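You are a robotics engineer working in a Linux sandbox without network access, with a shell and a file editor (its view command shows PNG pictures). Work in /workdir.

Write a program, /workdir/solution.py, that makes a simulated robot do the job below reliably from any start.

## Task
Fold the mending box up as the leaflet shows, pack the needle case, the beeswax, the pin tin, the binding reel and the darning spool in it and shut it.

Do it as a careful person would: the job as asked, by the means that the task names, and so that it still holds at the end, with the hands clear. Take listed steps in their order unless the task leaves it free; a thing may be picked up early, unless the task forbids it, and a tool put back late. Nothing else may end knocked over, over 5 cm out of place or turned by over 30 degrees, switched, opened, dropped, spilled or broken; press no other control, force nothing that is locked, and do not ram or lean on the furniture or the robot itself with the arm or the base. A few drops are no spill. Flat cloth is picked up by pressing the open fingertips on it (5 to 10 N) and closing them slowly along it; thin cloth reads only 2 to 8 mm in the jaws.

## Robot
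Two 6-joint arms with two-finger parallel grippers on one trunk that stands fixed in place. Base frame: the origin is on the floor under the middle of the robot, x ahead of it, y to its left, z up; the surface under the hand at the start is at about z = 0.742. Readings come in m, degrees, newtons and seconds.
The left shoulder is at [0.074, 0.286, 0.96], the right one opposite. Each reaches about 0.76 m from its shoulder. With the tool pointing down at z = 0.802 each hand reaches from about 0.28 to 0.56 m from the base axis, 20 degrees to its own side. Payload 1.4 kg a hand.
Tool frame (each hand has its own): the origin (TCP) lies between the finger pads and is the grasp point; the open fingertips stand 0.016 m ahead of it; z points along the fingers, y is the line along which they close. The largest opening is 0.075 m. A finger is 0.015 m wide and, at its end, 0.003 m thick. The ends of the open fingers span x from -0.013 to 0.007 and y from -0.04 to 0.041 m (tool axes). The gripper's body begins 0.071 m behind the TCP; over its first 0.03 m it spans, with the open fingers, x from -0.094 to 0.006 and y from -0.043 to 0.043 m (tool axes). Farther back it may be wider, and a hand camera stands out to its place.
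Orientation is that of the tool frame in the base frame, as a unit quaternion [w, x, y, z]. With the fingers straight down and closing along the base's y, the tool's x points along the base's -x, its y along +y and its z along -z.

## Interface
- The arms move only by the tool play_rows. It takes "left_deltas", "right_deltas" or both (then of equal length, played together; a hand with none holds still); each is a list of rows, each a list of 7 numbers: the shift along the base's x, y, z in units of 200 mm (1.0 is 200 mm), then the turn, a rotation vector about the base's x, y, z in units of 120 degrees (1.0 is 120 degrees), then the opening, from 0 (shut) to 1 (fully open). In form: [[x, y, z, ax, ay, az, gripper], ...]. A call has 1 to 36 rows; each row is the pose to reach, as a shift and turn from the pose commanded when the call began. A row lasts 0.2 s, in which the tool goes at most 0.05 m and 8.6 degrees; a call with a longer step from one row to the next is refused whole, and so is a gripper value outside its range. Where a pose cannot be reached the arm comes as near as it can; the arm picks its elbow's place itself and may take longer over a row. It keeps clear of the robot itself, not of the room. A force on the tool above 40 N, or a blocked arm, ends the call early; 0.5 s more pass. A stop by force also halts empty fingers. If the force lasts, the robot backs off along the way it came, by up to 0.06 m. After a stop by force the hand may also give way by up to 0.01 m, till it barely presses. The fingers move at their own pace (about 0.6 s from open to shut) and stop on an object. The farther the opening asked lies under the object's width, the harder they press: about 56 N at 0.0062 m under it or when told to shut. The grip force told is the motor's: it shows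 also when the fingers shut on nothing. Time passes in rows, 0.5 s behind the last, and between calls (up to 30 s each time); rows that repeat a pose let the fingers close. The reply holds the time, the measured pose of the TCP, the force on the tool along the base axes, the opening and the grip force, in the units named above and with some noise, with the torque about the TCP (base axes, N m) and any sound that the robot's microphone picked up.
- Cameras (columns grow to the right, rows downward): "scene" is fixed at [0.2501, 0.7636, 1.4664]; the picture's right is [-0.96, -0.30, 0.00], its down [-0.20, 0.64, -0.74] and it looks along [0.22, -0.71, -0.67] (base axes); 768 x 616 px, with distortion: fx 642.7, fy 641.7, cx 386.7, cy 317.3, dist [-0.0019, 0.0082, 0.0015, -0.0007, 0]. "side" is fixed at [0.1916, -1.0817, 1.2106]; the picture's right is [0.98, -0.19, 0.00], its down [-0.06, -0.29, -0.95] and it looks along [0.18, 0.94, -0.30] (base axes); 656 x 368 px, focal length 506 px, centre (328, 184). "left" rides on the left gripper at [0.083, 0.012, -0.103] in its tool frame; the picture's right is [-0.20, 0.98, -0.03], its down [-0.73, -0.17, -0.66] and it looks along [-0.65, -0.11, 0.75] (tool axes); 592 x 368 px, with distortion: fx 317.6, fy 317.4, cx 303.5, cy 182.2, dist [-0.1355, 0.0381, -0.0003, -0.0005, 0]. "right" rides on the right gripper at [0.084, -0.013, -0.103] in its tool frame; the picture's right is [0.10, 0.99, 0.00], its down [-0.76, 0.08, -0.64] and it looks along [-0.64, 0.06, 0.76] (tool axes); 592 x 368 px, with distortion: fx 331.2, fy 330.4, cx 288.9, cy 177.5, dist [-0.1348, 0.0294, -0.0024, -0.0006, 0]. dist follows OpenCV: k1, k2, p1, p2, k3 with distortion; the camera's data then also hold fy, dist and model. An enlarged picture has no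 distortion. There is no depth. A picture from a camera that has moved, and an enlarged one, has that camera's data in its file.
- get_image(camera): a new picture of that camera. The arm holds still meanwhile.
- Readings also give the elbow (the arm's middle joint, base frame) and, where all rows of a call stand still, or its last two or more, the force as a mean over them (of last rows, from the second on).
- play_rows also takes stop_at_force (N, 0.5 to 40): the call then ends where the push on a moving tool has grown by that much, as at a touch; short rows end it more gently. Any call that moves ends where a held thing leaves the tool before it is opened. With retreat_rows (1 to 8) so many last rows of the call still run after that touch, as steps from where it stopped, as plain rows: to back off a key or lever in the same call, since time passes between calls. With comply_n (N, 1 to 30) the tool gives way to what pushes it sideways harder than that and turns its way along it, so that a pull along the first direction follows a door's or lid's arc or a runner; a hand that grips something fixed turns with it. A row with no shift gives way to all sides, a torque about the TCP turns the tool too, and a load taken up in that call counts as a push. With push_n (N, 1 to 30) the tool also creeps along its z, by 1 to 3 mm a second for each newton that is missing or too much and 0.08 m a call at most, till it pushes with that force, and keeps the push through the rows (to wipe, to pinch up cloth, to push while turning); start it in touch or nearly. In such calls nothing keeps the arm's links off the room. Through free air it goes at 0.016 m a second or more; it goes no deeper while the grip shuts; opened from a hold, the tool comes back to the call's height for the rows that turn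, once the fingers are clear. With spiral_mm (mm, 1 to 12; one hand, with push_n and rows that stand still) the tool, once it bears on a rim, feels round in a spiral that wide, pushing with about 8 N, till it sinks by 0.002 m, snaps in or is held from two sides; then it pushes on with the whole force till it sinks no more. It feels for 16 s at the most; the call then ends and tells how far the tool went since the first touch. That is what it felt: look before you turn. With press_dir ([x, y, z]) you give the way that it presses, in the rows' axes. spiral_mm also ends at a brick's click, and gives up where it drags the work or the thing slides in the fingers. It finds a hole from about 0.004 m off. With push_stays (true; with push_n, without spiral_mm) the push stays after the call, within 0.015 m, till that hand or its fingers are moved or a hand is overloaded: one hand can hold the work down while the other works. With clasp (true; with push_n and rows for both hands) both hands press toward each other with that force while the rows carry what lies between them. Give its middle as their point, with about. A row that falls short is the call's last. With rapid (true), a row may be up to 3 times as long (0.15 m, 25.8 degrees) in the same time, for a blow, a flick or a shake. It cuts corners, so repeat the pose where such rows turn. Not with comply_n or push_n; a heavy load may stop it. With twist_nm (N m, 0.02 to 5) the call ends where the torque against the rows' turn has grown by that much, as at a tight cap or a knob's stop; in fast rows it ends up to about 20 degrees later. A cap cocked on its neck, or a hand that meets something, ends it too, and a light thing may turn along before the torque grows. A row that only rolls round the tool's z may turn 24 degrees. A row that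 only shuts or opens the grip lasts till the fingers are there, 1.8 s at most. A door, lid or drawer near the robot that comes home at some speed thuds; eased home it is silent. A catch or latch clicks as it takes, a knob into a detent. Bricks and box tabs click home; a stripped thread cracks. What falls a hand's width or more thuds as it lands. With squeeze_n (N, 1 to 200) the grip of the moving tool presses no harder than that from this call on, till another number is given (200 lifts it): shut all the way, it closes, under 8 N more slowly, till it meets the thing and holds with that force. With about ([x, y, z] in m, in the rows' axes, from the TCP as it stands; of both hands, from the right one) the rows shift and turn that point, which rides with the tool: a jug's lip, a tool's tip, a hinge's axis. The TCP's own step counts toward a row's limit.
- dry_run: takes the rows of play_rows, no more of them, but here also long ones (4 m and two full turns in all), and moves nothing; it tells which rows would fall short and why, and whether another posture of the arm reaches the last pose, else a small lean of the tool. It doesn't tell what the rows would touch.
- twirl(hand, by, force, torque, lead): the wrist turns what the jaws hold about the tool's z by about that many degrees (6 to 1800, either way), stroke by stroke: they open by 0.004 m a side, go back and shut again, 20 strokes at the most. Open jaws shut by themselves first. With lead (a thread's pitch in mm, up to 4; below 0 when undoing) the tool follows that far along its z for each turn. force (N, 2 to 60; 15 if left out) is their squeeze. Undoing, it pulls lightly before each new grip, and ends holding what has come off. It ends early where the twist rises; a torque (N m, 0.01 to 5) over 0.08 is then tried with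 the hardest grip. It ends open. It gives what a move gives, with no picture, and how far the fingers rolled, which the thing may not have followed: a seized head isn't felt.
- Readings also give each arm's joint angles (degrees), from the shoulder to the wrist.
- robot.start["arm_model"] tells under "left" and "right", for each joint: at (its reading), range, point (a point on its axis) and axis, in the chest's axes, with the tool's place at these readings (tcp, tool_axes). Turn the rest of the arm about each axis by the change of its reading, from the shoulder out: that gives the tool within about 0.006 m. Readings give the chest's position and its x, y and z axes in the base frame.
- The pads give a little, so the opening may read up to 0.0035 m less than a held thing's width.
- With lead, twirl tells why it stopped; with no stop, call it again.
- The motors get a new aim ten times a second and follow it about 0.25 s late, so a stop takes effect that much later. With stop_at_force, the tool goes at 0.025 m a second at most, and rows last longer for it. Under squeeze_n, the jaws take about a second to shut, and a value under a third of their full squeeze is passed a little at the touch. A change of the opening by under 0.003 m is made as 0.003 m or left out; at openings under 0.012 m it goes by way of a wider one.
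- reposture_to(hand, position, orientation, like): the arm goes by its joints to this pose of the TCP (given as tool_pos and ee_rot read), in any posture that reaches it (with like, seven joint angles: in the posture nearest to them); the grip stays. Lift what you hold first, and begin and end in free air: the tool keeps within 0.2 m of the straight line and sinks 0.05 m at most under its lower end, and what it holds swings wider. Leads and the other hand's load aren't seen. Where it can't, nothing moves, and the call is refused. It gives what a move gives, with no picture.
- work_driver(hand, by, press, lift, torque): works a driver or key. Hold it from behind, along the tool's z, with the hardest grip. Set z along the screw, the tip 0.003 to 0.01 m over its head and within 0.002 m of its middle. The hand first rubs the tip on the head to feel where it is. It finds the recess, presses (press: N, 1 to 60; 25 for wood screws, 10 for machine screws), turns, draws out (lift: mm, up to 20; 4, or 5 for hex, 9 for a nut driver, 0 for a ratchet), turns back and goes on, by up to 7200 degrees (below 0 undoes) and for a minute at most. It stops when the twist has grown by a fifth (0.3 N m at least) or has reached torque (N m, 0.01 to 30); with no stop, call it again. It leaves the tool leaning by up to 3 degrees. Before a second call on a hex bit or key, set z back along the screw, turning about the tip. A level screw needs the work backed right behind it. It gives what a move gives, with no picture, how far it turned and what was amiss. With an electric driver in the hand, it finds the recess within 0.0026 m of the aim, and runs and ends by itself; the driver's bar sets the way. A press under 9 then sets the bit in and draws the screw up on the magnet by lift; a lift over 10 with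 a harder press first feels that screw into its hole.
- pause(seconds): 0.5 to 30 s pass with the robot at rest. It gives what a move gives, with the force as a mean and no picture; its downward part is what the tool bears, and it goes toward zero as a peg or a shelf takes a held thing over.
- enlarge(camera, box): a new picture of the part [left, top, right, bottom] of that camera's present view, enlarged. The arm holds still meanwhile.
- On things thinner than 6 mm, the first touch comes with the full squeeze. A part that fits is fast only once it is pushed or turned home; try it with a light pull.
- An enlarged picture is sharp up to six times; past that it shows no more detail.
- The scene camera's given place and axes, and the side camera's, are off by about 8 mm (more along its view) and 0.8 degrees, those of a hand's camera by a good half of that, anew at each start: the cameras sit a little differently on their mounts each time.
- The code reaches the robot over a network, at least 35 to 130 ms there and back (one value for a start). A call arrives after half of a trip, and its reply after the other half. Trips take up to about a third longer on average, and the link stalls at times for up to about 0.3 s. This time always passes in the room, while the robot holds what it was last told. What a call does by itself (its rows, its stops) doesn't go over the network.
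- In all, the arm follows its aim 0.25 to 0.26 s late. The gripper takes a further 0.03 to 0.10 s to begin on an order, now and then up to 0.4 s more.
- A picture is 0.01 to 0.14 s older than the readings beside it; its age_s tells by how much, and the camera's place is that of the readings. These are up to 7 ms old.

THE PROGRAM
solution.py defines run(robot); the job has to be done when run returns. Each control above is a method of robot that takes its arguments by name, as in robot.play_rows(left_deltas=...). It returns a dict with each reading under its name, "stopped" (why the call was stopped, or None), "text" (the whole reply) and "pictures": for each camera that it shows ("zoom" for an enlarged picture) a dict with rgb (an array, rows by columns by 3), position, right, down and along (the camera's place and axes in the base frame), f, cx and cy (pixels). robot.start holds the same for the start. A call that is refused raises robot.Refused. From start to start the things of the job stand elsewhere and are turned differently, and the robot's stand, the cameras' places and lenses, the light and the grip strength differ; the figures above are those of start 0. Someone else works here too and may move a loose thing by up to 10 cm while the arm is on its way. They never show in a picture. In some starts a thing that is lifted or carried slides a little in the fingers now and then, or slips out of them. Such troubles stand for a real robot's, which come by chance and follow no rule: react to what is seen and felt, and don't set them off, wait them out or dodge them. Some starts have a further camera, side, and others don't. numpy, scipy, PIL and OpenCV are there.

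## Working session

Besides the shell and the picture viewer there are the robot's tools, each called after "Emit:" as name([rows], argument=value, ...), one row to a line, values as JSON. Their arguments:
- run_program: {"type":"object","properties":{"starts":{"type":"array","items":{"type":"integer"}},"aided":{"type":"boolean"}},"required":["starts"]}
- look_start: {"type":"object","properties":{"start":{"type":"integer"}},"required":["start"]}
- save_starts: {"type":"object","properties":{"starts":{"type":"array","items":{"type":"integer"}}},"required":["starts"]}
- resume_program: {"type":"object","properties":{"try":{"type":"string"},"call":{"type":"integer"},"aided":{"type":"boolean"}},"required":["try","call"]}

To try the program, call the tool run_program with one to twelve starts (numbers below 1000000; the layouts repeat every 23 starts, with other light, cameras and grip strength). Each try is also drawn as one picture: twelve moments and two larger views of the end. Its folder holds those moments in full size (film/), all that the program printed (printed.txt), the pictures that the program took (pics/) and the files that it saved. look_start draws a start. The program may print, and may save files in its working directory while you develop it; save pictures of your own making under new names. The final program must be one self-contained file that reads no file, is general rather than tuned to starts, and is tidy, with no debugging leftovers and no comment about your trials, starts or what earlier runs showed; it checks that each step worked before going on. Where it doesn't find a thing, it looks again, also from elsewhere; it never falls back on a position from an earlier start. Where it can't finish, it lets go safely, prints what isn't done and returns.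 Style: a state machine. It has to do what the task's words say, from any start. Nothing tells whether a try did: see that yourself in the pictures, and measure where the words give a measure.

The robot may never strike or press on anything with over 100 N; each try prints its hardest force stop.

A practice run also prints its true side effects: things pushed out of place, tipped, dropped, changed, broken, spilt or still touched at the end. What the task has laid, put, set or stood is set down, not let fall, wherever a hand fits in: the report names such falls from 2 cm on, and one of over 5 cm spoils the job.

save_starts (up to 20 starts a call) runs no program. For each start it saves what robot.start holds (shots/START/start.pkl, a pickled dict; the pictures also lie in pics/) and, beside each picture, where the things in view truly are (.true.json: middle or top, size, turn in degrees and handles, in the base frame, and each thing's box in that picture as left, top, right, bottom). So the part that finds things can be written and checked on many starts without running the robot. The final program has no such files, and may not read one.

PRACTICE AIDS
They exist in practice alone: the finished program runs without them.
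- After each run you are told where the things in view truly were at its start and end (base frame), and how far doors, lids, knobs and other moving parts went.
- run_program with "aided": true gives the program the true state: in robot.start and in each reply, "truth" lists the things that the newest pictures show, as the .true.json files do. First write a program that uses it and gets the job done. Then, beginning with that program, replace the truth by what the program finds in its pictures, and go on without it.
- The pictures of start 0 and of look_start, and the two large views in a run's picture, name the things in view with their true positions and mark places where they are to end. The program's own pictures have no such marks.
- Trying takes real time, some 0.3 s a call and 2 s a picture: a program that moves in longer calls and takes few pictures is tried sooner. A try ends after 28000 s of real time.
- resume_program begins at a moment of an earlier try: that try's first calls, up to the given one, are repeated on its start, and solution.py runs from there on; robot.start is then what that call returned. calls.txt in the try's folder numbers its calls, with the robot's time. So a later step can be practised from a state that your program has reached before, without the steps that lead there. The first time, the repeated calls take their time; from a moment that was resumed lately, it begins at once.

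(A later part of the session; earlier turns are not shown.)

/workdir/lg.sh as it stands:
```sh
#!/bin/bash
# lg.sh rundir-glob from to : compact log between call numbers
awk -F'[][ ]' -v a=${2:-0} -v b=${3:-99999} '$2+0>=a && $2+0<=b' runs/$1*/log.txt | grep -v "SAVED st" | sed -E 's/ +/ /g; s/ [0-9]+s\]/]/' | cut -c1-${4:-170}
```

```bash
cd /workdir && ls runs/060_start272/pics | grep -v json | tail -70 | tr '\n' ' '; echo; grep -n -v "play_rows" runs/060_start272/calls.txt | awk -F'[: ]' '$2>880' | head -40; cat src/debug.py | head -100; cat t7.py; cat pic.py
```

```text
712_left.png 724_zoom.png 725_zoom.png 727_zoom.png 728_zoom.png 729_left.png 743_zoom.png 744_zoom.png 746_left.png 748_zoom.png 749_zoom.png 752_right.png 766_zoom.png 767_zoom.png 777_zoom.png 778_zoom.png 780_zoom.png 781_zoom.png 782_left.png 794_zoom.png 795_zoom.png 800_right.png 812_zoom.png 813_zoom.png 823_zoom.png 824_zoom.png 826_left.png 841_zoom.png 842_zoom.png 853_zoom.png 854_zoom.png 856_zoom.png 857_zoom.png 858_left.png 870_zoom.png 871_zoom.png 875_right.png 887_zoom.png 888_zoom.png 898_zoom.png 899_zoom.png 901_zoom.png 902_zoom.png 903_left.png 914_zoom.png 915_zoom.png 917_right.png 927_zoom.png 928_zoom.png 939_left.png 942_zoom.png 943_zoom.png 944_zoom.png 945_zoom.png 947_zoom.png 948_zoom.png 949_left.png 961_zoom.png 962_zoom.png 964_zoom.png 965_zoom.png 966_left.png 973_zoom.png 974_zoom.png 975_right.png 994_zoom.png 995_zoom.png 996_left.png 998_zoom.png 999_zoom.png 
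881:881 1551.7 s enlarge
882:882 1551.9 s enlarge
884:884 1558.1 s enlarge
885:885 1558.2 s enlarge
886:886 1558.3 s get_image
898:898 1575.2 s enlarge
899:899 1575.3 s enlarge
901:901 1580.4 s enlarge
902:902 1580.5 s enlarge
903:903 1580.7 s get_image
910:910 1591.8 s enlarge
911:911 1592.0 s enlarge
912:912 1592.2 s get_image
931:931 1618.3 s enlarge
932:932 1618.5 s enlarge
933:933 1618.6 s get_image
935:935 1623.0 s enlarge
936:936 1623.2 s enlarge
937:937 1623.3 s get_image
969:969 1666.1 s pause
974:974 1678.4 s enlarge
975:975 1678.5 s enlarge
977:977 1685.6 s pause
979:979 1686.5 s get_image
980:980 1691.9 s enlarge
981:981 1692.1 s enlarge
984:984 1703.2 s get_image
985:985 1710.4 s enlarge
986:986 1710.5 s enlarge
987:987 1740.6 s enlarge
988:988 1740.8 s enlarge
992:992 1778.3 s enlarge
993:993 1778.5 s enlarge
995:995 1789.3 s get_image
997:997 1825.5 s enlarge
998:998 1825.6 s enlarge
999:999 1855.7 s enlarge
1000:1000 1855.9 s enlarge
1001:1001 1886.0 s enlarge
1002:1002 1886.2 s enlarge

import pickle, time as _time
np.set_printoptions(linewidth=200, suppress=True, precision=2)
class Spy:
    """dev wrapper: counts calls, keeps truth"""
    def __init__(s, robot):
        s.r = robot; s.start = robot.start; s.Refused = robot.Refused; s.n = 0; s.truth = {}; s.last = None; s.clock = 0
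    def __getattr__(s, name):
        def f(**kw):
            s.n += 1
            r = getattr(s.r, name)(**kw); s.last = r; s.clock = r.get('clock', s.clock)
            if name in ('play_rows', 'pause'): s.truth = {}
            elif 'truth' in r: s.truth.update({t['name'].replace('mending box ', ''): t for t in r['truth']})
            odd = [l for l in r['text'].splitlines() if not l.startswith(('left_', 'right_', 'clock', 'chest', 'taken', 'stops so far')) and 'joints allow' not in l and 'times; it' not in l]
            if odd: log('  REPLY', odd)
            return r
        return f
SPY = None
def log(*a):
    with open('log.txt', 'a') as f: print('[%d %.0fs]' % (SPY.n, SPY.clock) if SPY else '', *[round(float(x), 2) if isinstance(x, (float, np.floating)) else x for x in a], file=f)
def spy(robot):
    global SPY
    SPY = Spy(robot); return SPY
TRUE = {'left side': 'sideL', 'right side': 'sideR', 'left front ear': 'earL', 'right front ear': 'earR', 'left back ear': 'rearL', 'right back ear': 'rearR', 'front wall': 'front', 'wall top': 'top', 'inner wall': 'inner', 'back wall': 'back', 'lid': 'lid', 'left lid wing': 'wingL', 'right lid wing': 'wingR', 'lid flap': 'flap'}
def true_angles(): return {TRUE[k]: t['now'] for k, t in SPY.truth.items() if k in TRUE}
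def tell(*a):
    b = SPY.truth.get('mending box', {})
    log(*a, '| TRUE', b.get('centre'), b.get('yaw'), b.get('tilt'), ' '.join('%s=%g' % kv for kv in sorted(true_angles().items()) if kv[1]))
def plain(o):
    if isinstance(o, dict): return {k: plain(v) for k, v in o.items()}
    if isinstance(o, (list, tuple)): return (list if isinstance(o, list) else tuple)(plain(v) for v in o)
    if isinstance(o, Arm): return {'__arm': o.side}
    if type(o).__name__ in ('Carton', 'View', 'Shot', 'Item', 'Ground'): return {'__c': type(o).__name__, 'd': plain({k: v for k, v in o.__dict__.items() if k not in ('colour', 'pale', 'dark', 'grain')})}
    return o
def unplain(o, arms):
    if isinstance(o, dict):
        if '__arm' in o: return arms[o['__arm']]
        if '__c' in o:
            c = globals()[o['__c']]; x = c.__new__(c); x.__dict__.update(unplain(o['d'], arms))
            return Item(x.name, x.T, x.scale, getattr(x, 'tipped', 0)) if c is Item else x
        return {k: unplain(v, arms) for k, v in o.items()}
    if isinstance(o, (list, tuple)): return type(o)(unplain(v, arms) for v in o)
    return o
def save(b, name):
    d = plain({k: v for k, v in b.__dict__.items() if k != 'robot'})
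    pickle.dump((d, {a.side: a.__dict__ for a in b.arms}, SPY.n), open('ck_%s.pkl' % name, 'wb')); log('SAVED', name)
def load(path, cls, robot=None):
    d, ad, n = pickle.load(open(path, 'rb')); arms = {}
    for k, v in ad.items(): arms[k] = Arm.__new__(Arm); arms[k].__dict__.update({'push': np.zeros(3), **v})
    b = cls.__new__(cls); b.__dict__.update(unplain(d, arms))
    b.tries = Counter(b.tries); b.slack = False
    if robot: b.robot = spy(robot); SPY.n = n
    return b
def local(b, P): return apply(inv(b.box.T), P) / MM

MEND = False
def true_pose(t): return pose(rot(UP * t['yaw'] * DEG), t['centre'])
def true_box(b):
    if 'mending box' not in SPY.truth or not hasattr(b, 'off'): return None
    T = b.off @ true_pose(SPY.truth['mending box']); T[2, 3] = b.box.T[2, 3]
    return Carton(T, {**b.box.angles, **true_angles()})
def jpeg(shots):
    out = plain(shots)
    for s in out: s['d']['rgb'] = cv2.imencode('.webp', s['d']['rgb'], [cv2.IMWRITE_WEBP_QUALITY, 101])[1]
    return out
def check_box(b, r, shots, guess, worked, unsure):
    t = true_box(b); e = ''
    if t: e = 'ERR %.1fmm %.1f ' % tuple(np.divide(apart(t.T, r.box.T), (MM, DEG))) + ' '.join('%s%+.0f' % (k, r.box[k] - v) for k, v in true_angles().items() if abs(r.box[k] - v) > 4) + ' tilt' * (SPY.truth['mending box'].get('tilt', 0) > 1)
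    log('  ' + (worked if isinstance(worked, str) else 'survey (%.3f %.3f %.0f) ' % (*r.box.T[:2, 3], heading(r.box.T) / DEG) + ' '.join('%s=%.0f' % (k, r.box[k]) for k in worked)), '%d %.2f' % share(r.found), *unsure, e)
    pickle.dump(dict(plain(dict(true=t, known=list(true_angles()), guess=guess, worked=worked, got=r.box)), shots=jpeg(shots)), open('look_%04d.pkl' % SPY.n, 'wb'))
def mend_box(b):
    t = true_box(b)
    if t and MEND and (apart(t.T, b.box.T)[0] > .006 or any(abs(b.box[k] - v) > 9 for k, v in true_angles().items() if k not in ('top', 'inner'))): log('MENDED'); b.box = t
def check_item(b, name, item, shots):
    t = SPY.truth.get(name)
    if hasattr(b, 'off'):
        e = (item.T[:3, 3] + UP * item.size[2] / 2 - apply(b.off, t['centre'])) / MM if t and item else np.zeros(3)
        if not item or np.abs(e).max() > 5 or item.tipped:
            log('  item', name, item and item.note, e); pickle.dump(dict(plain(dict(true=t, box=b.box, table=b.table)), shots=jpeg(shots)), open('item_%04d.pkl' % SPY.n, 'wb'))
    return item
def show_ground(b, shots):
    s = b.fixed_shot(min(b.fixed)); g = b.ground
    if 'mending box' in SPY.truth: b.off = b.box.T @ inv(true_pose(SPY.truth['mending box']))
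    im = sample(s.rgb, s.project(np.dstack([CELLS, 0 * CELLS[..., 0] + b.table]))) // 2
    im[g.edge < 0, 2] += 100; im[g.board < 0, 1] += 100; im[g.tall < 0, 0] += 120; cv2.imwrite('ground.png', im[::-1, ::-1, ::-1])
    pickle.dump(dict(plain(dict(box=b.box, items=b.items, truth=SPY.truth)), shots=jpeg(shots + [s])), open('ground.pkl', 'wb')); log('items', len(b.items))
def trace(b, arm, s):
    if not hasattr(b, 'off'): return
    b.robot.get_image(camera=min(b.fixed))
    log('    .', s.phase, 'err', (arm.tip - apply(arm.aim, TIP)) @ b.box.T[:3, :3] / MM, 'F %.1f w %.1f' % (np.linalg.norm(arm.push), arm.width / MM), *[('pin', np.round((o.tip - apply(o.aim, TIP)) @ b.box.T[:3, :3] / MM).tolist()) for o in [b.other(arm)] if s.phase == 'lock'],
        ' '.join('%s=%.0f/%.0f' % (k, v, s.box[k]) for k, v in sorted(true_angles().items()) if abs(v - b.box[k]) > 4 or abs(v - s.box[k]) > 4))
def final(b):
    b.robot.get_image(camera='scene'); tell('END')
from dev import *
def look(p):
    d=pickle.load(open(p,'rb')); sh=[]
    for s in d.pop('shots'):
        s['d']['rgb']=cv2.imdecode(s['d']['rgb'],1); v=unplain(s,{}); keep=dict(v.__dict__)
        v.colour = cv2.GaussianBlur(v.rgb.astype(np.float32), (0, 0), 0.8); v.pale = v.colour @ np.float32([0, 0.3, 0.7]); bright = v.colour.max(2)
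        dark = (bright < 0.36 * np.percentile(bright, 90)).astype(np.uint8); size = max(9, int(v.f[0] / 160) | 1)
        v.dark = cv2.dilate(cv2.erode(dark, np.ones((size + 6, size + 6))), np.ones((size + 18, size + 18))); sh.append(v)
    return unplain(d,{}),sh
if __name__=='__main__':
  for p in sys.argv[1:]:
    d,sh=look(p); t=time.time(); g=d['guess'].bent(); r=find_carton(g,sh,.032,12,d['worked']); tr=d['true']
    print(p[-8:-4],len(sh),'%.0fs'%(time.time()-t),'%d %.2f'%share(r.found),'%.1fmm'%(apart(tr.T,r.box.T)[0]/MM),{k:round(r.box[k]) for k in ('back','lid','flap','wingL','wingR')},[k for k in r.box.loose if in_doubt(r,sh,k,k in d['worked'])])
"""pic.py run scale calls... : montage of the pictures taken at these calls"""
import sys,glob,cv2,numpy as np
d=glob.glob('runs/%s*'%sys.argv[1])[0]; k=float(sys.argv[2]); want=list(map(int,sys.argv[3:]))
pc=[int(c[0]) for c in map(str.split,open(d+'/calls.txt')) if c[-1] in('get_image','enlarge')]
P=sorted(glob.glob(d+'/pics/*.png'),key=lambda p:int(p.split('/')[-1].split('_')[0])); n=min(len(P),len(pc)); P,pc=P[-n:],pc[-n:]
I=[]
for w in want:
    j=int(np.argmin(np.abs(np.array(pc)-w))); im=cv2.imread(P[j]); s=k*700/im.shape[1]; im=cv2.resize(im,(int(k*700),int(im.shape[0]*s)))
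    cv2.putText(im,str(pc[j]),(4,16),0,.5,(0,255,255)); I.append(im)
h=max(i.shape[0] for i in I); I=[np.pad(i,((0,h-i.shape[0]),(0,0),(0,0))) for i in I]; c=min(len(I),max(1,int(2.2/k))); I+=[0*I[0]]*(-len(I)%c)
cv2.imwrite('/tmp/m.png',np.vstack([np.hstack(I[i:i+c]) for i in range(0,len(I),c)]))
```

```bash
cd /workdir && cat src/track.py
```

```text
def behind(balls, P, eye):
    """Which points lie behind one of the balls."""
    centre, radius = balls[:, :3] - eye, balls[:, 3] + 3 * MM
    keep = np.linalg.norm(centre, axis=1) > radius + 0.02
    centre, radius = centre[keep], radius[keep]
    far = np.linalg.norm(P - eye, axis=1, keepdims=True)
    t = (P - eye) / far @ centre.T
    return (((centre ** 2).sum(1) - t ** 2 < radius ** 2) & (t > 0) & (t < far + radius)).any(1)


class Shot(View):
    """A view made ready for finding the carton's edges. `slack` is the doubt in its pose (rad, m), `white` the card's colour."""

    def __init__(self, pic, T=None, balls=np.zeros((0, 4)), slack=(0.1 * DEG, 0.5 * MM), white=None):
        super().__init__(pic)
        self.T = self.T if T is None else T
        self.balls, self.slack, self.white = balls, np.repeat(slack, 3), white
        self.colour = cv2.GaussianBlur(self.rgb.astype(np.float32), (0, 0), 0.8)
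        self.pale = self.colour @ np.float32([0, 0.3, 0.7])
        bright = self.colour.max(2)
        dark = (bright < 0.36 * np.percentile(bright, 90)).astype(np.uint8)
        size = max(9, int(self.f[0] / 160) | 1)
        self.dark = cv2.dilate(cv2.erode(dark, np.ones((size + 6, size + 6))), np.ones((size + 18, size + 18)))

    def covers(self, P, T):
        return self.inside(self.project(P, T), 6) & ~behind(self.balls, P, T[:3, 3])

    def shows(self, P, T):
        return self.covers(P, T) & (sample(self.dark, self.project(P, T)) == 0)

    def card_colour(self, blank):
        P = apply(blank.T, np.vstack([np.mgrid[-80:81:10, -150:281:10, 1:2].reshape(3, -1).T * MM, EDGE_AT - 6 * MM * EDGE_OUT]))
        return np.percentile(sample(self.colour, self.project(P[self.shows(P, self.T)])), 60, axis=0)

    def edges(self, box, T, masked=True):
        """The edges in sight: panel numbers, flat points, pixels, outward normals, and whether it must get darker outward."""
        eye, R = T[:3, 3], box.stack[EDGE_OF, :3, :3]
        toward = np.einsum('nij,ni->nj', R, eye - box.outline())
        toward /= np.linalg.norm(toward, axis=1, keepdims=True)
        facing = np.sign(((eye - box.stack[:, :3, 3]) * box.stack[:, :3, 2]).sum(1))
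        slant = (toward * EDGE_OUT).sum(1, keepdims=True)
        rim = (EDGE_OUT * toward[:, 2:] - UP * slant) / np.hypot(slant, toward[:, 2:])
        flat = EDGE_AT + facing[EDGE_OF, None] * np.where(IS_CUT[:, None], UP, rim) * THICK / 2
        P, out = box.carry(EDGE_OF, flat), np.einsum('nij,nj->ni', R, EDGE_OUT)
        U = self.project(P, T)
        t = self.project(P + np.cross(R[:, :, 2], out) * MM, T) - U
        length = np.linalg.norm(t, axis=1)
        n = t[:, ::-1] * (1, -1) / (length[:, None] + 1e-9)
        n *= np.sign((n * (self.project(P + out * MM, T) - U)).sum(1))[:, None]
        darker = IS_CUT & ((slant[:, 0] > 0.25) | (P[:, 2] < box.T[2, 3] + 5 * MM))
        ok = (IS_CUT | (facing != facing[PARENT])[EDGE_OF]) & (length > 0.25 * MM * self.f[0] / np.linalg.norm(P - eye, axis=1))
        if masked:
            ok &= self.shows(P, T)
        ok[ok] = ~box.hides(eye, P[ok], EDGE_OF[ok])
        return EDGE_OF[ok], flat[ok], U[ok], n[ok], darker[ok]

    def contrast(self, U, n, darker, offsets):
        """The step in colour across an edge, at each offset along its normal, and the brightness there."""
        steps = np.r_[offsets[0] - 0.5, offsets, offsets[-1] + 0.5]
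        C = sample(self.colour, U[:, None] + n[:, None] * steps[None, :, None])
        D = C[:, :-2] - C[:, 2:]
        D = np.where(darker[:, None], D @ vec(0, 0.3, 0.7), np.abs(D).max(2))
        D[(C[:, :-2].min(2) == 0) | (C[:, 2:].min(2) == 0)] = 0
        return D, C[:, 1:-1].mean(2) + 20

    def match(self, box, T, radius):
        """For each edge point in sight the nearest strong edge of the picture."""
        index, flat, U, n, darker = self.edges(box, T)
        s = np.arange(-radius, radius + 0.1, 0.5)
        D, level = self.contrast(U, n, darker, s)
        i, j = np.arange(len(U)), np.clip((np.sqrt(np.maximum(D, 0)) * (1 - 0.5 * (s / radius) ** 2)).argmax(1), 1, len(s) - 2)
        for _ in range(3):
            j = np.clip(j + np.stack([D[i, j - 1], D[i, j] + 1e-6, D[i, j + 1]]).argmax(0) - 1, 1, len(s) - 2)
        a, b, c = D[i, j - 1], D[i, j], D[i, j + 1]
        offset = s[j] + 0.5 * np.clip(0.5 * (a - c) / np.minimum(a - 2 * b + c, -1e-6), -1, 1)
        return dict(index=index, flat=flat, pixel=U + n * offset[:, None], normal=n, strong=b > 0.025 * level[i, j])

    def misses(self, box, T, found):
        return np.nan_to_num(((self.project(box.carry(found['index'], found['flat']), T) - found['pixel']) * found['normal']).sum(1), nan=9)

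    @cached_property
    def grain(self):
        """For each pixel, how plainly an edge runs near it, as a vector at twice the angle of the edge's normal."""
        L = cv2.GaussianBlur(np.log(self.colour + 12), (0, 0), 1.6)
        L = np.dstack([L[..., 2] - L[..., 0], 0.6 * L[..., 1]])
        g = (cv2.Sobel(L, -1, 1, 0) + 1j * cv2.Sobel(L, -1, 0, 1)) / 8
        V = (g ** 2).sum(2) / ((np.abs(g) ** 2).sum(2) + 0.015 ** 2) * (1 - self.dark)
        return cv2.GaussianBlur(np.dstack([V.real, V.imag]).astype(np.float32), (0, 0), 2)

    def backing(self, U, n):
        """From -1 to 1, how well the picture bears out edges with these pixels and normals."""
        return (sample(self.grain, U) * np.stack([n[:, 0] ** 2 - n[:, 1] ** 2, 2 * n[:, 0] * n[:, 1]], 1)).sum(-1)

    def swing_onto(self, box, span):
        """The turn of the camera, within `span` degrees, that best lays the flat blank on the picture."""
        b = cv2.GaussianBlur(np.log(self.pale + 12), (0, 0), 3)
        G = np.dstack([cv2.Sobel(b, -1, 1, 0), cv2.Sobel(b, -1, 0, 1)]) / 8
        G = (G / (np.linalg.norm(G, axis=2, keepdims=True) + 0.02) * (1 - self.dark[..., None])).astype(np.float32)
        index, flat, _, n, _ = self.edges(box, self.T)
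        P, n = box.carry(index, flat)[::2], n[::2]
        steps = np.arange(-span, span + 0.1, 4.5 / self.f[0] / DEG)
        turns = np.array(list(itertools.product(steps, steps, np.linspace(-span, span, 9))))
        R = Rot.from_rotvec(turns * DEG).as_matrix()
        score = -(sample(G, self.project(apply(inv(self.T), P) @ R, np.eye(4))) * n).sum((1, 2))
        return self.T @ pose(R[score.argmax()])


Fit = namedtuple('Fit', 'box poses found doubt')


def fit(box, shots, place=(0, 0, 0, 0, 0, 0), creases=None, radii=(8, 5, 3, 2)):
    """Fit the carton to its edges in the shots.

    `place` is the doubt in its pose (turns, then shifts, in its own axes) and `creases` that in each free angle.
    Gives the carton, the cameras' poses, for each shot the edges that were looked for, marked 'good' where met,
    and the doubt that is left in each crease (degrees) and in the floor's place (mm).
    """
    creases = creases or {}
    spread = np.r_[place, list(creases.values()), np.concatenate([shot.slack for shot in shots])]
    own = 6 + len(creases)

    def carton(x):
        x = x * spread
        return Carton(box.T @ pose(rot(x[:3]), x[3:6]), {**box.angles, **{c: box[c] + d for c, d in zip(creases, x[6:own])}})

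    def cameras(x):
        return [shot.T @ pose(rot(c[:3]), c[3:]) for shot, c in zip(shots, (x * spread)[own:].reshape(-1, 6))]

    def misses(model, poses):
        return np.concatenate([shot.misses(model, T, f) for shot, T, f in zip(shots, poses, found)])

    x, free = np.zeros(len(spread)), np.where(spread > 0)[0]
    for radius in radii:
        model, poses = carton(x), cameras(x)
        found = [shot.match(model, T, radius) for shot, T in zip(shots, poses)]
        strong = np.concatenate([f['strong'] for f in found])
        r = misses(model, poses)
        nudged = [(k, x + 1e-3 * np.eye(len(x))[k]) for k in free]
        J = np.array([(misses(carton(y), poses) if k < own else misses(model, cameras(y))) - r for k, y in nudged]).T / 1e-3
        step = np.zeros(len(free))
        for scale in (radius, radius / 2, radius / 4, radius / 4):
            w = strong / (1 + ((r + J @ step) / scale) ** 2) / max(1.0, radius / 3) ** 2
            known = J.T @ (J * w[:, None]) + np.eye(len(free))
            step = -np.linalg.solve(known, J.T @ (w * r) + x[free])
        x[free] += step
    model, poses = carton(x), cameras(x)
    for shot, T, f in zip(shots, poses, found):
        f['good'] = f['strong'] & (np.abs(shot.misses(model, T, f)) < 1.2)
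    doubt = np.zeros(len(x))
    doubt[free] = np.sqrt(np.diag(np.linalg.inv(known))) * spread[free]
    return Fit(model, poses, found, dict(zip(creases, doubt[6:]), floor=np.linalg.norm(doubt[2:5] * (0.1, 1, 1)) / MM))


def share(found, panels=NAMES):
    """How many of these panels' edge points were met, and what part of all they are."""
    good = np.concatenate([f['good'][np.isin(f['index'], [NAMES.index(name) for name in panels])] for f in found])
    return good.sum(), good.sum() / max(len(good), 1)


def search_blank(shot, height, cell=3 * MM):
    """The flat blank's pose on a level plane, searched for over the whole table."""
    Y, X = np.meshgrid(np.arange(-0.6, 0.9, cell), np.arange(-0.1, 1.1, cell))
    U = shot.project(np.stack([X, Y, np.full_like(X, height)], -1))
    b = cv2.GaussianBlur(np.log(sample(shot.pale, U) + 12), (0, 0), 1.5)
    G = np.dstack([cv2.Sobel(b, -1, 0, 1), cv2.Sobel(b, -1, 1, 0)]) / 8
    G = G / (np.linalg.norm(G, axis=2, keepdims=True) + 0.015) * (shot.inside(U, 8) & (sample(shot.dark, U) == 0))[..., None]
    spectrum, best = np.fft.rfft2(G, axes=(0, 1)), (-np.inf, None)
    for yaw in np.arange(-180, 180, 2) * DEG:
        R, pattern = rot(UP * yaw), np.zeros(G.shape)
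        ij = np.round(EDGE_AT[IS_CUT] @ R.T / cell).astype(int)
        pattern[ij[:, 0], ij[:, 1]] = -(EDGE_OUT[IS_CUT] @ R.T)[:, :2]
        score = np.fft.irfft2((spectrum * np.conj(np.fft.rfft2(pattern, axes=(0, 1)))).sum(2), X.shape)
        k = np.unravel_index(score.argmax(), X.shape)
        if score[k] > best[0]:
            best = score[k], Carton(pose(R, (X[k], Y[k], height)))
    return best[1]


def search_place(box, shots, reach, turn):
    """The carton slid by up to `reach` and turned by up to `turn` degrees, to where the shots bear it out best."""
    steps = np.arange(-reach, reach + MM, 4 * MM)
    shifts = np.array([(x, y, 0) for x in steps for y in steps if math.hypot(x, y) < reach + MM])
    best = (-np.inf, None)
    for yaw in np.arange(-turn, turn + 1, 2) * DEG:
        turned, score = box.placed(box.T @ pose(rot(UP * yaw))), -np.linalg.norm(shifts, axis=1) * 10 - abs(yaw)
        for shot in shots:
            index, flat, _, n, _ = (part[::3] for part in shot.edges(turned, shot.T, masked=False))
            score += shot.backing(shot.project(turned.carry(index, flat) + shifts[:, None]), n).sum(1)
        if score.max() > best[0]:
            best = score.max(), turned.placed(shifted(turned.T, shifts[score.argmax()]))
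    return best[1]


def credit(box, shots):
    """For each panel, by how much the edges that the shots bear out outweigh those that they lack. Edges that coincide count as one."""
    total = np.zeros(len(NAMES))
    for shot in shots:
        index, flat, U, n, _ = shot.edges(box, shot.T)
        span = 6 * MM * shot.f[0] / np.linalg.norm(box.carry(index, flat) - shot.T[:3, 3], axis=1)
        crowd = np.maximum(1 - cdist(U, U) / np.maximum(span, 8), 0).sum(0) / np.maximum(span, 8) * span
        total += np.bincount(index, (shot.backing(U, n) - 0.25) / np.maximum(crowd / 1.6, 1), len(NAMES))
    return total


def search_angles(box, shots, *creases):
    """The carton with one or two creases at the angles that the shots bear out best."""
    def moved(other):
        return np.abs(other.stack - box.stack).max((1, 2)) > 0

    def worth(other):
        if (other.outline()[moved(other)[EDGE_OF], 2] < box.T[2, 3] - 5 * MM).any():
            return -np.inf
        return credit(other, shots).sum() - min(sum(abs(other[crease] - box[crease]) for crease in creases) / 8, 4)

    low, high = (-25, 135) if len(creases) == 1 else (-5, 100)
    grids = [[angle for angle in box[crease] + np.arange(-144, 145, 4 if crease == creases[-1] else 8) if low < angle < high]
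             for crease in creases]
    best = max([box] + [box.bent(**dict(zip(creases, angles))) for angles in itertools.product(*grids)], key=worth)
    return best if credit(best, shots)[moved(best)].sum() > 3 else box


def find_carton(guess, shots, reach, turn, worked=()):
    """Fit the carton to the shots, from a guess that is poor for the creases just worked."""
    def refined(box):
        creases = {name: 8 if name in worked else 3 for name in box.loose}
        return fit(box.bent(front=89, **box.held) if box.locked else box, shots, (0, 0, 0.03, 0.004, 0.004, 0), creases, (7, 4, 3, 2))

    box = search_place(guess, shots, reach, turn)
    for creases in [worked[:2]] * (len(worked) > 1) + [[crease] for crease in worked]:
        if creases[0] in box.loose:
            box = search_angles(box, shots, *creases)
    result = refined(box)
    box = result.box
    for crease in NAMES[1:]:
        if crease in box.loose and share(result.found, [crease])[1] < 0.5:
            box = search_angles(box, shots, crease)
    return result if box.angles == result.box.angles else refined(box)


def lead(box, shots, crease):
    """By how much the shots bear out a crease's angle better than any quite different one."""
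    rivals = [box.bent(**{crease: angle}) for angle in range(0, 105, 4) if abs(angle - box[crease]) > 20]
    return credit(box, shots).sum() - max(credit(rival, shots).sum() for rival in rivals)


def in_doubt(result, shots, crease, worked):
    """Whether the pictures gainsay a panel, or leave open how one stands that was just worked."""
    sought = sum((f['index'] == NAMES.index(crease)).sum() for f in result.found)
    gainsaid = share(result.found, [crease])[1] < 0.4 and sought > 20
    return gainsaid or worked and (result.doubt.get(crease, 9) > 1.2 or lead(result.box, shots, crease) < 9)
```

```bash
cd /workdir && python3 pic.py 060_start272 0.72 910 911 912 931 932 933 935 936 937
```

```text
(no output)
```

View /tmp/m.png

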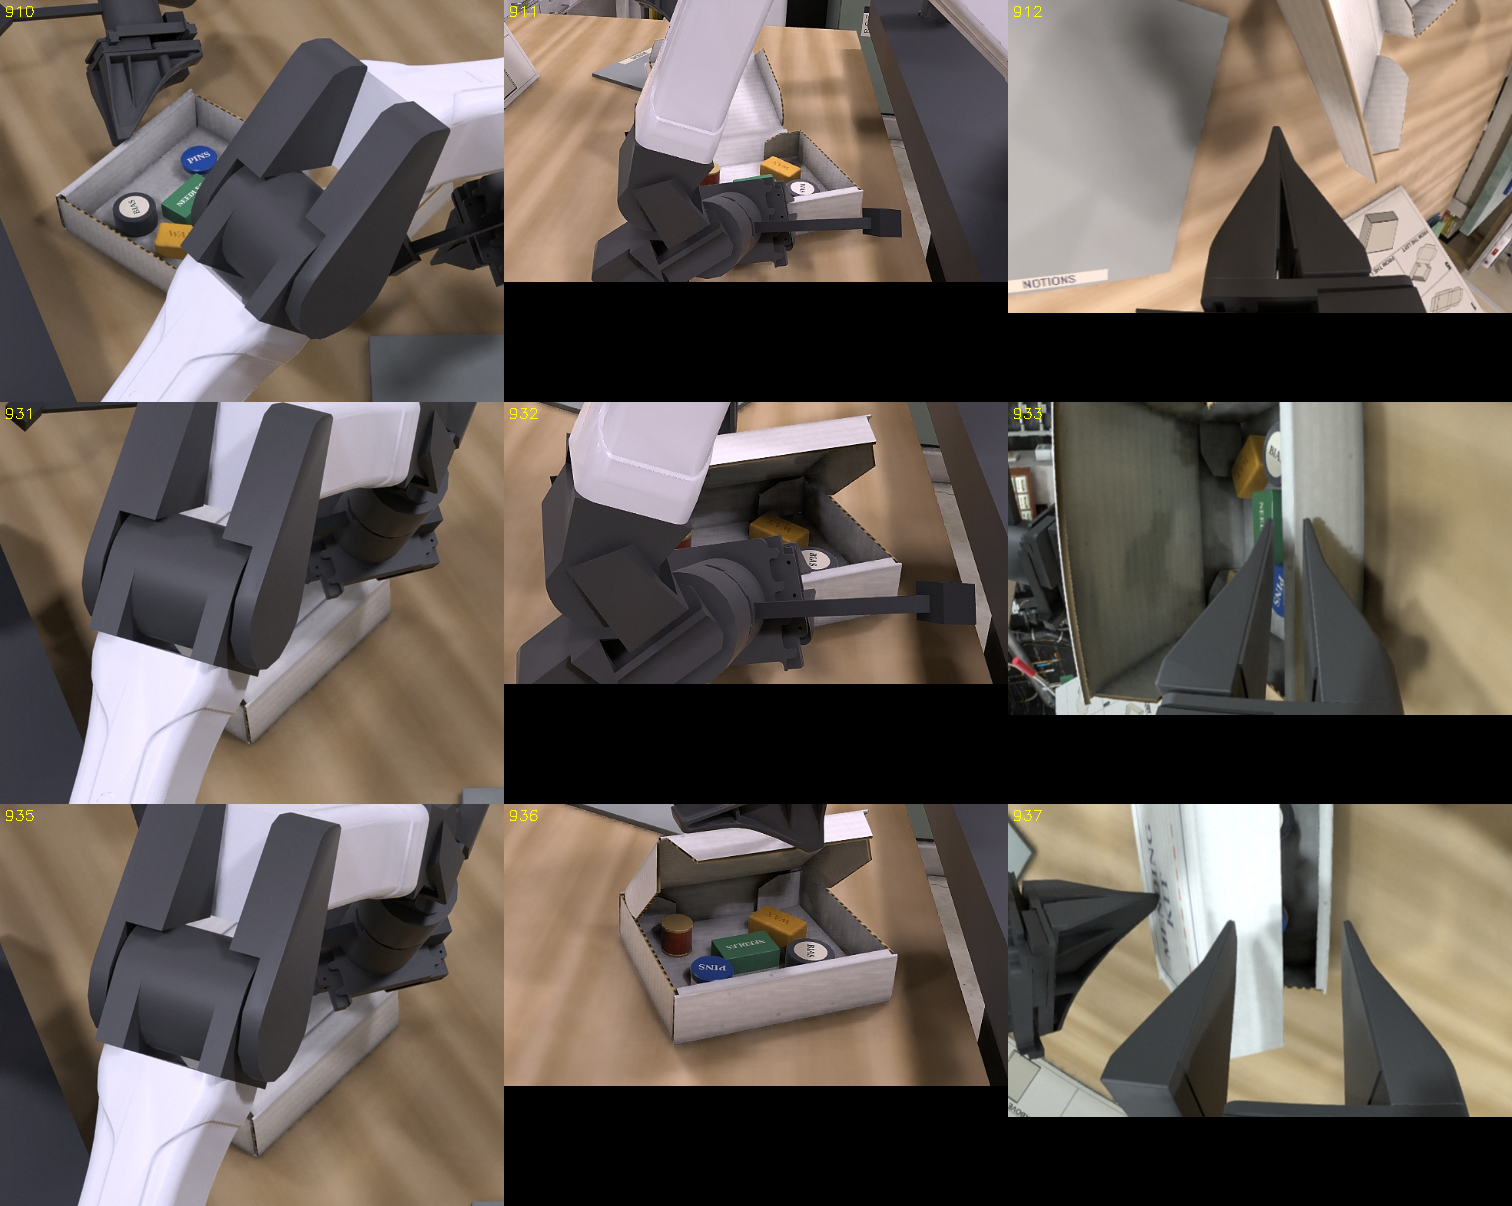

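```bash
cd /workdir && python3 - <<'EOF'
import cv2,numpy as np
a=cv2.imread('runs/060_start272/pics/999_zoom.png'); print(a.shape)
b=cv2.imread('runs/060_start272/pics/995_zoom.png')
cv2.imwrite('/tmp/m.png',np.vstack([cv2.resize(x,None,fx=1400/a.shape[1],fy=1400/a.shape[1],interpolation=cv2.INTER_CUBIC) for x in (a,)]))
EOF
cat runs/060_start272/pics/999_zoom.json | head -50; ./lg.sh 061_start272 940 1050 200
```

```text
(368, 656, 3)
{"position": [0.3053, 0.747, 1.1492], "right": [-0.9772, -0.2125, 0.0], "down": [-0.082, 0.3772, -0.9225], "along": [0.196, -0.9014, -0.386], "f": 1023.1, "cx": 158.9, "cy": -27.1, "age_s": 0.041}[944] survey (0.342 0.199 -110) 690 0.83 ERR 0.2mm 0.3 
[944] SAVED shut_lid
[944] place [ 0.38 0.2 -139.81] 0.58 4.83 0.12
[944] == carrying left panel=sideL along=-40 twist=0 skew=0 flip=-1 1.0
[948] glance 923 0.89 ERR 0.3mm 0.4 
[955] . grip err [-0.59 -0.47 -0.14] F 0.0 w 2.0 
[961] survey (0.380 0.201 -140) 722 0.79 ERR 1.1mm 0.2 
[961] == steadying left depth=10 skew=-30 flip=-1 0.75
[965] glance 733 0.85 ERR 1.4mm 0.3 
[969] == lid_push right x=0 tilt=52 bearing=140 roll=0 0.87
[973] glance 420 0.84 ERR 1.5mm 0.3 
[978] . raise err [-0.36 -7.17 6.51] F 1.8 w 0.0 lid=3/8
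[981] . raise err [-0.45 -0.1 2.99] F 0.9 w 0.0 lid=5/15
[983] . raise err [ 0.06 2.56 -0.7 ] F 0.7 w 0.0 lid=7/20
[985] . raise err [0.02 1.11 1.34] F 1.3 w 0.0 lid=13/28
[987] . lower err [ 3.15 -2.2 2.55] F 2.5 w 0.0 lid=24/32
[989] . lower err [ 2.73 -10.25 8.49] F 3.6 w 0.0 back=91/90 lid=36/34
[991] . lower err [ 2.8 -8.6 9.06] F 3.0 w 0.0 back=91/90 lid=42/42
[993] . lower err [ 3.37 -8.3 8.21] F 3.0 w 0.0 back=91/90 lid=49/50
[995] . lower err [ 2.46 -4.79 3.16] F 3.2 w 0.0 back=91/90 lid=58/58
[999] lowered 170 0.93 ERR 0.9mm 0.4 
[999] == tucking left x=0 skew=-15 flip=-1 0.9
[1003] glance 393 0.96 ERR 0.3mm 0.4 
[1018] . tuck err [-0.98 -0.38 -1.36] F 2.4 w 44.7 flap=66/70 lid=65/63
[1021] . tuck err [-1.27 -1.15 -0.17] F 3.3 w 44.9 flap=81/90 lid=68/65
[1025] . tuck err [-0.97 -1.17 -0.66] F 3.8 w 44.9 back=85/90 flap=86/103 lid=76/68
[1027] . tuck err [-0.79 -0.64 0.35] F 4.0 w 44.9 back=85/90 flap=97/111 lid=78/72
[1029] . tuck err [-0.85 -0.92 0.82] F 4.0 w 44.9 back=86/90 flap=98/111 lid=84/78
[1031] . free err [-1.61 0.83 1.02] F 2.0 w 49.0 back=86/90 flap=90/97 lid=83/79
[1033] . free err [-0.96 2. 0.04] F 2.0 w 51.9 back=86/90 flap=90/97 lid=83/79
[1035] . free err [-1.46 1.78 0.27] F 2.0 w 51.9 back=86/90 flap=90/97 lid=83/79
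[1037] . shut err [-2.93 -0.16 -0.52] F 4.0 w 51.9 flap=85/90 lid=94/90
[1039] . press err [-4.05 -0.09 0.31] F 12.0 w 51.9 flap=85/90 lid=94/90
[1046] survey (0.380 0.198 -140) back=88 lid=95 426 0.74 wingR ERR 2.4mm 0.3 
[1048] survey (0.381 0.199 -140) back=87 lid=96 529 0.76 ERR 1.3mm 0.3 wingR-7
[1050] END | TRUE [0.38, 0.199, 0.747] -140.0 0 earL=89.6 earR=89.5 flap=85 front=89.4 inner=97.9 lid=94.6 sideL=90.3 top=81 wingL=88.4
```

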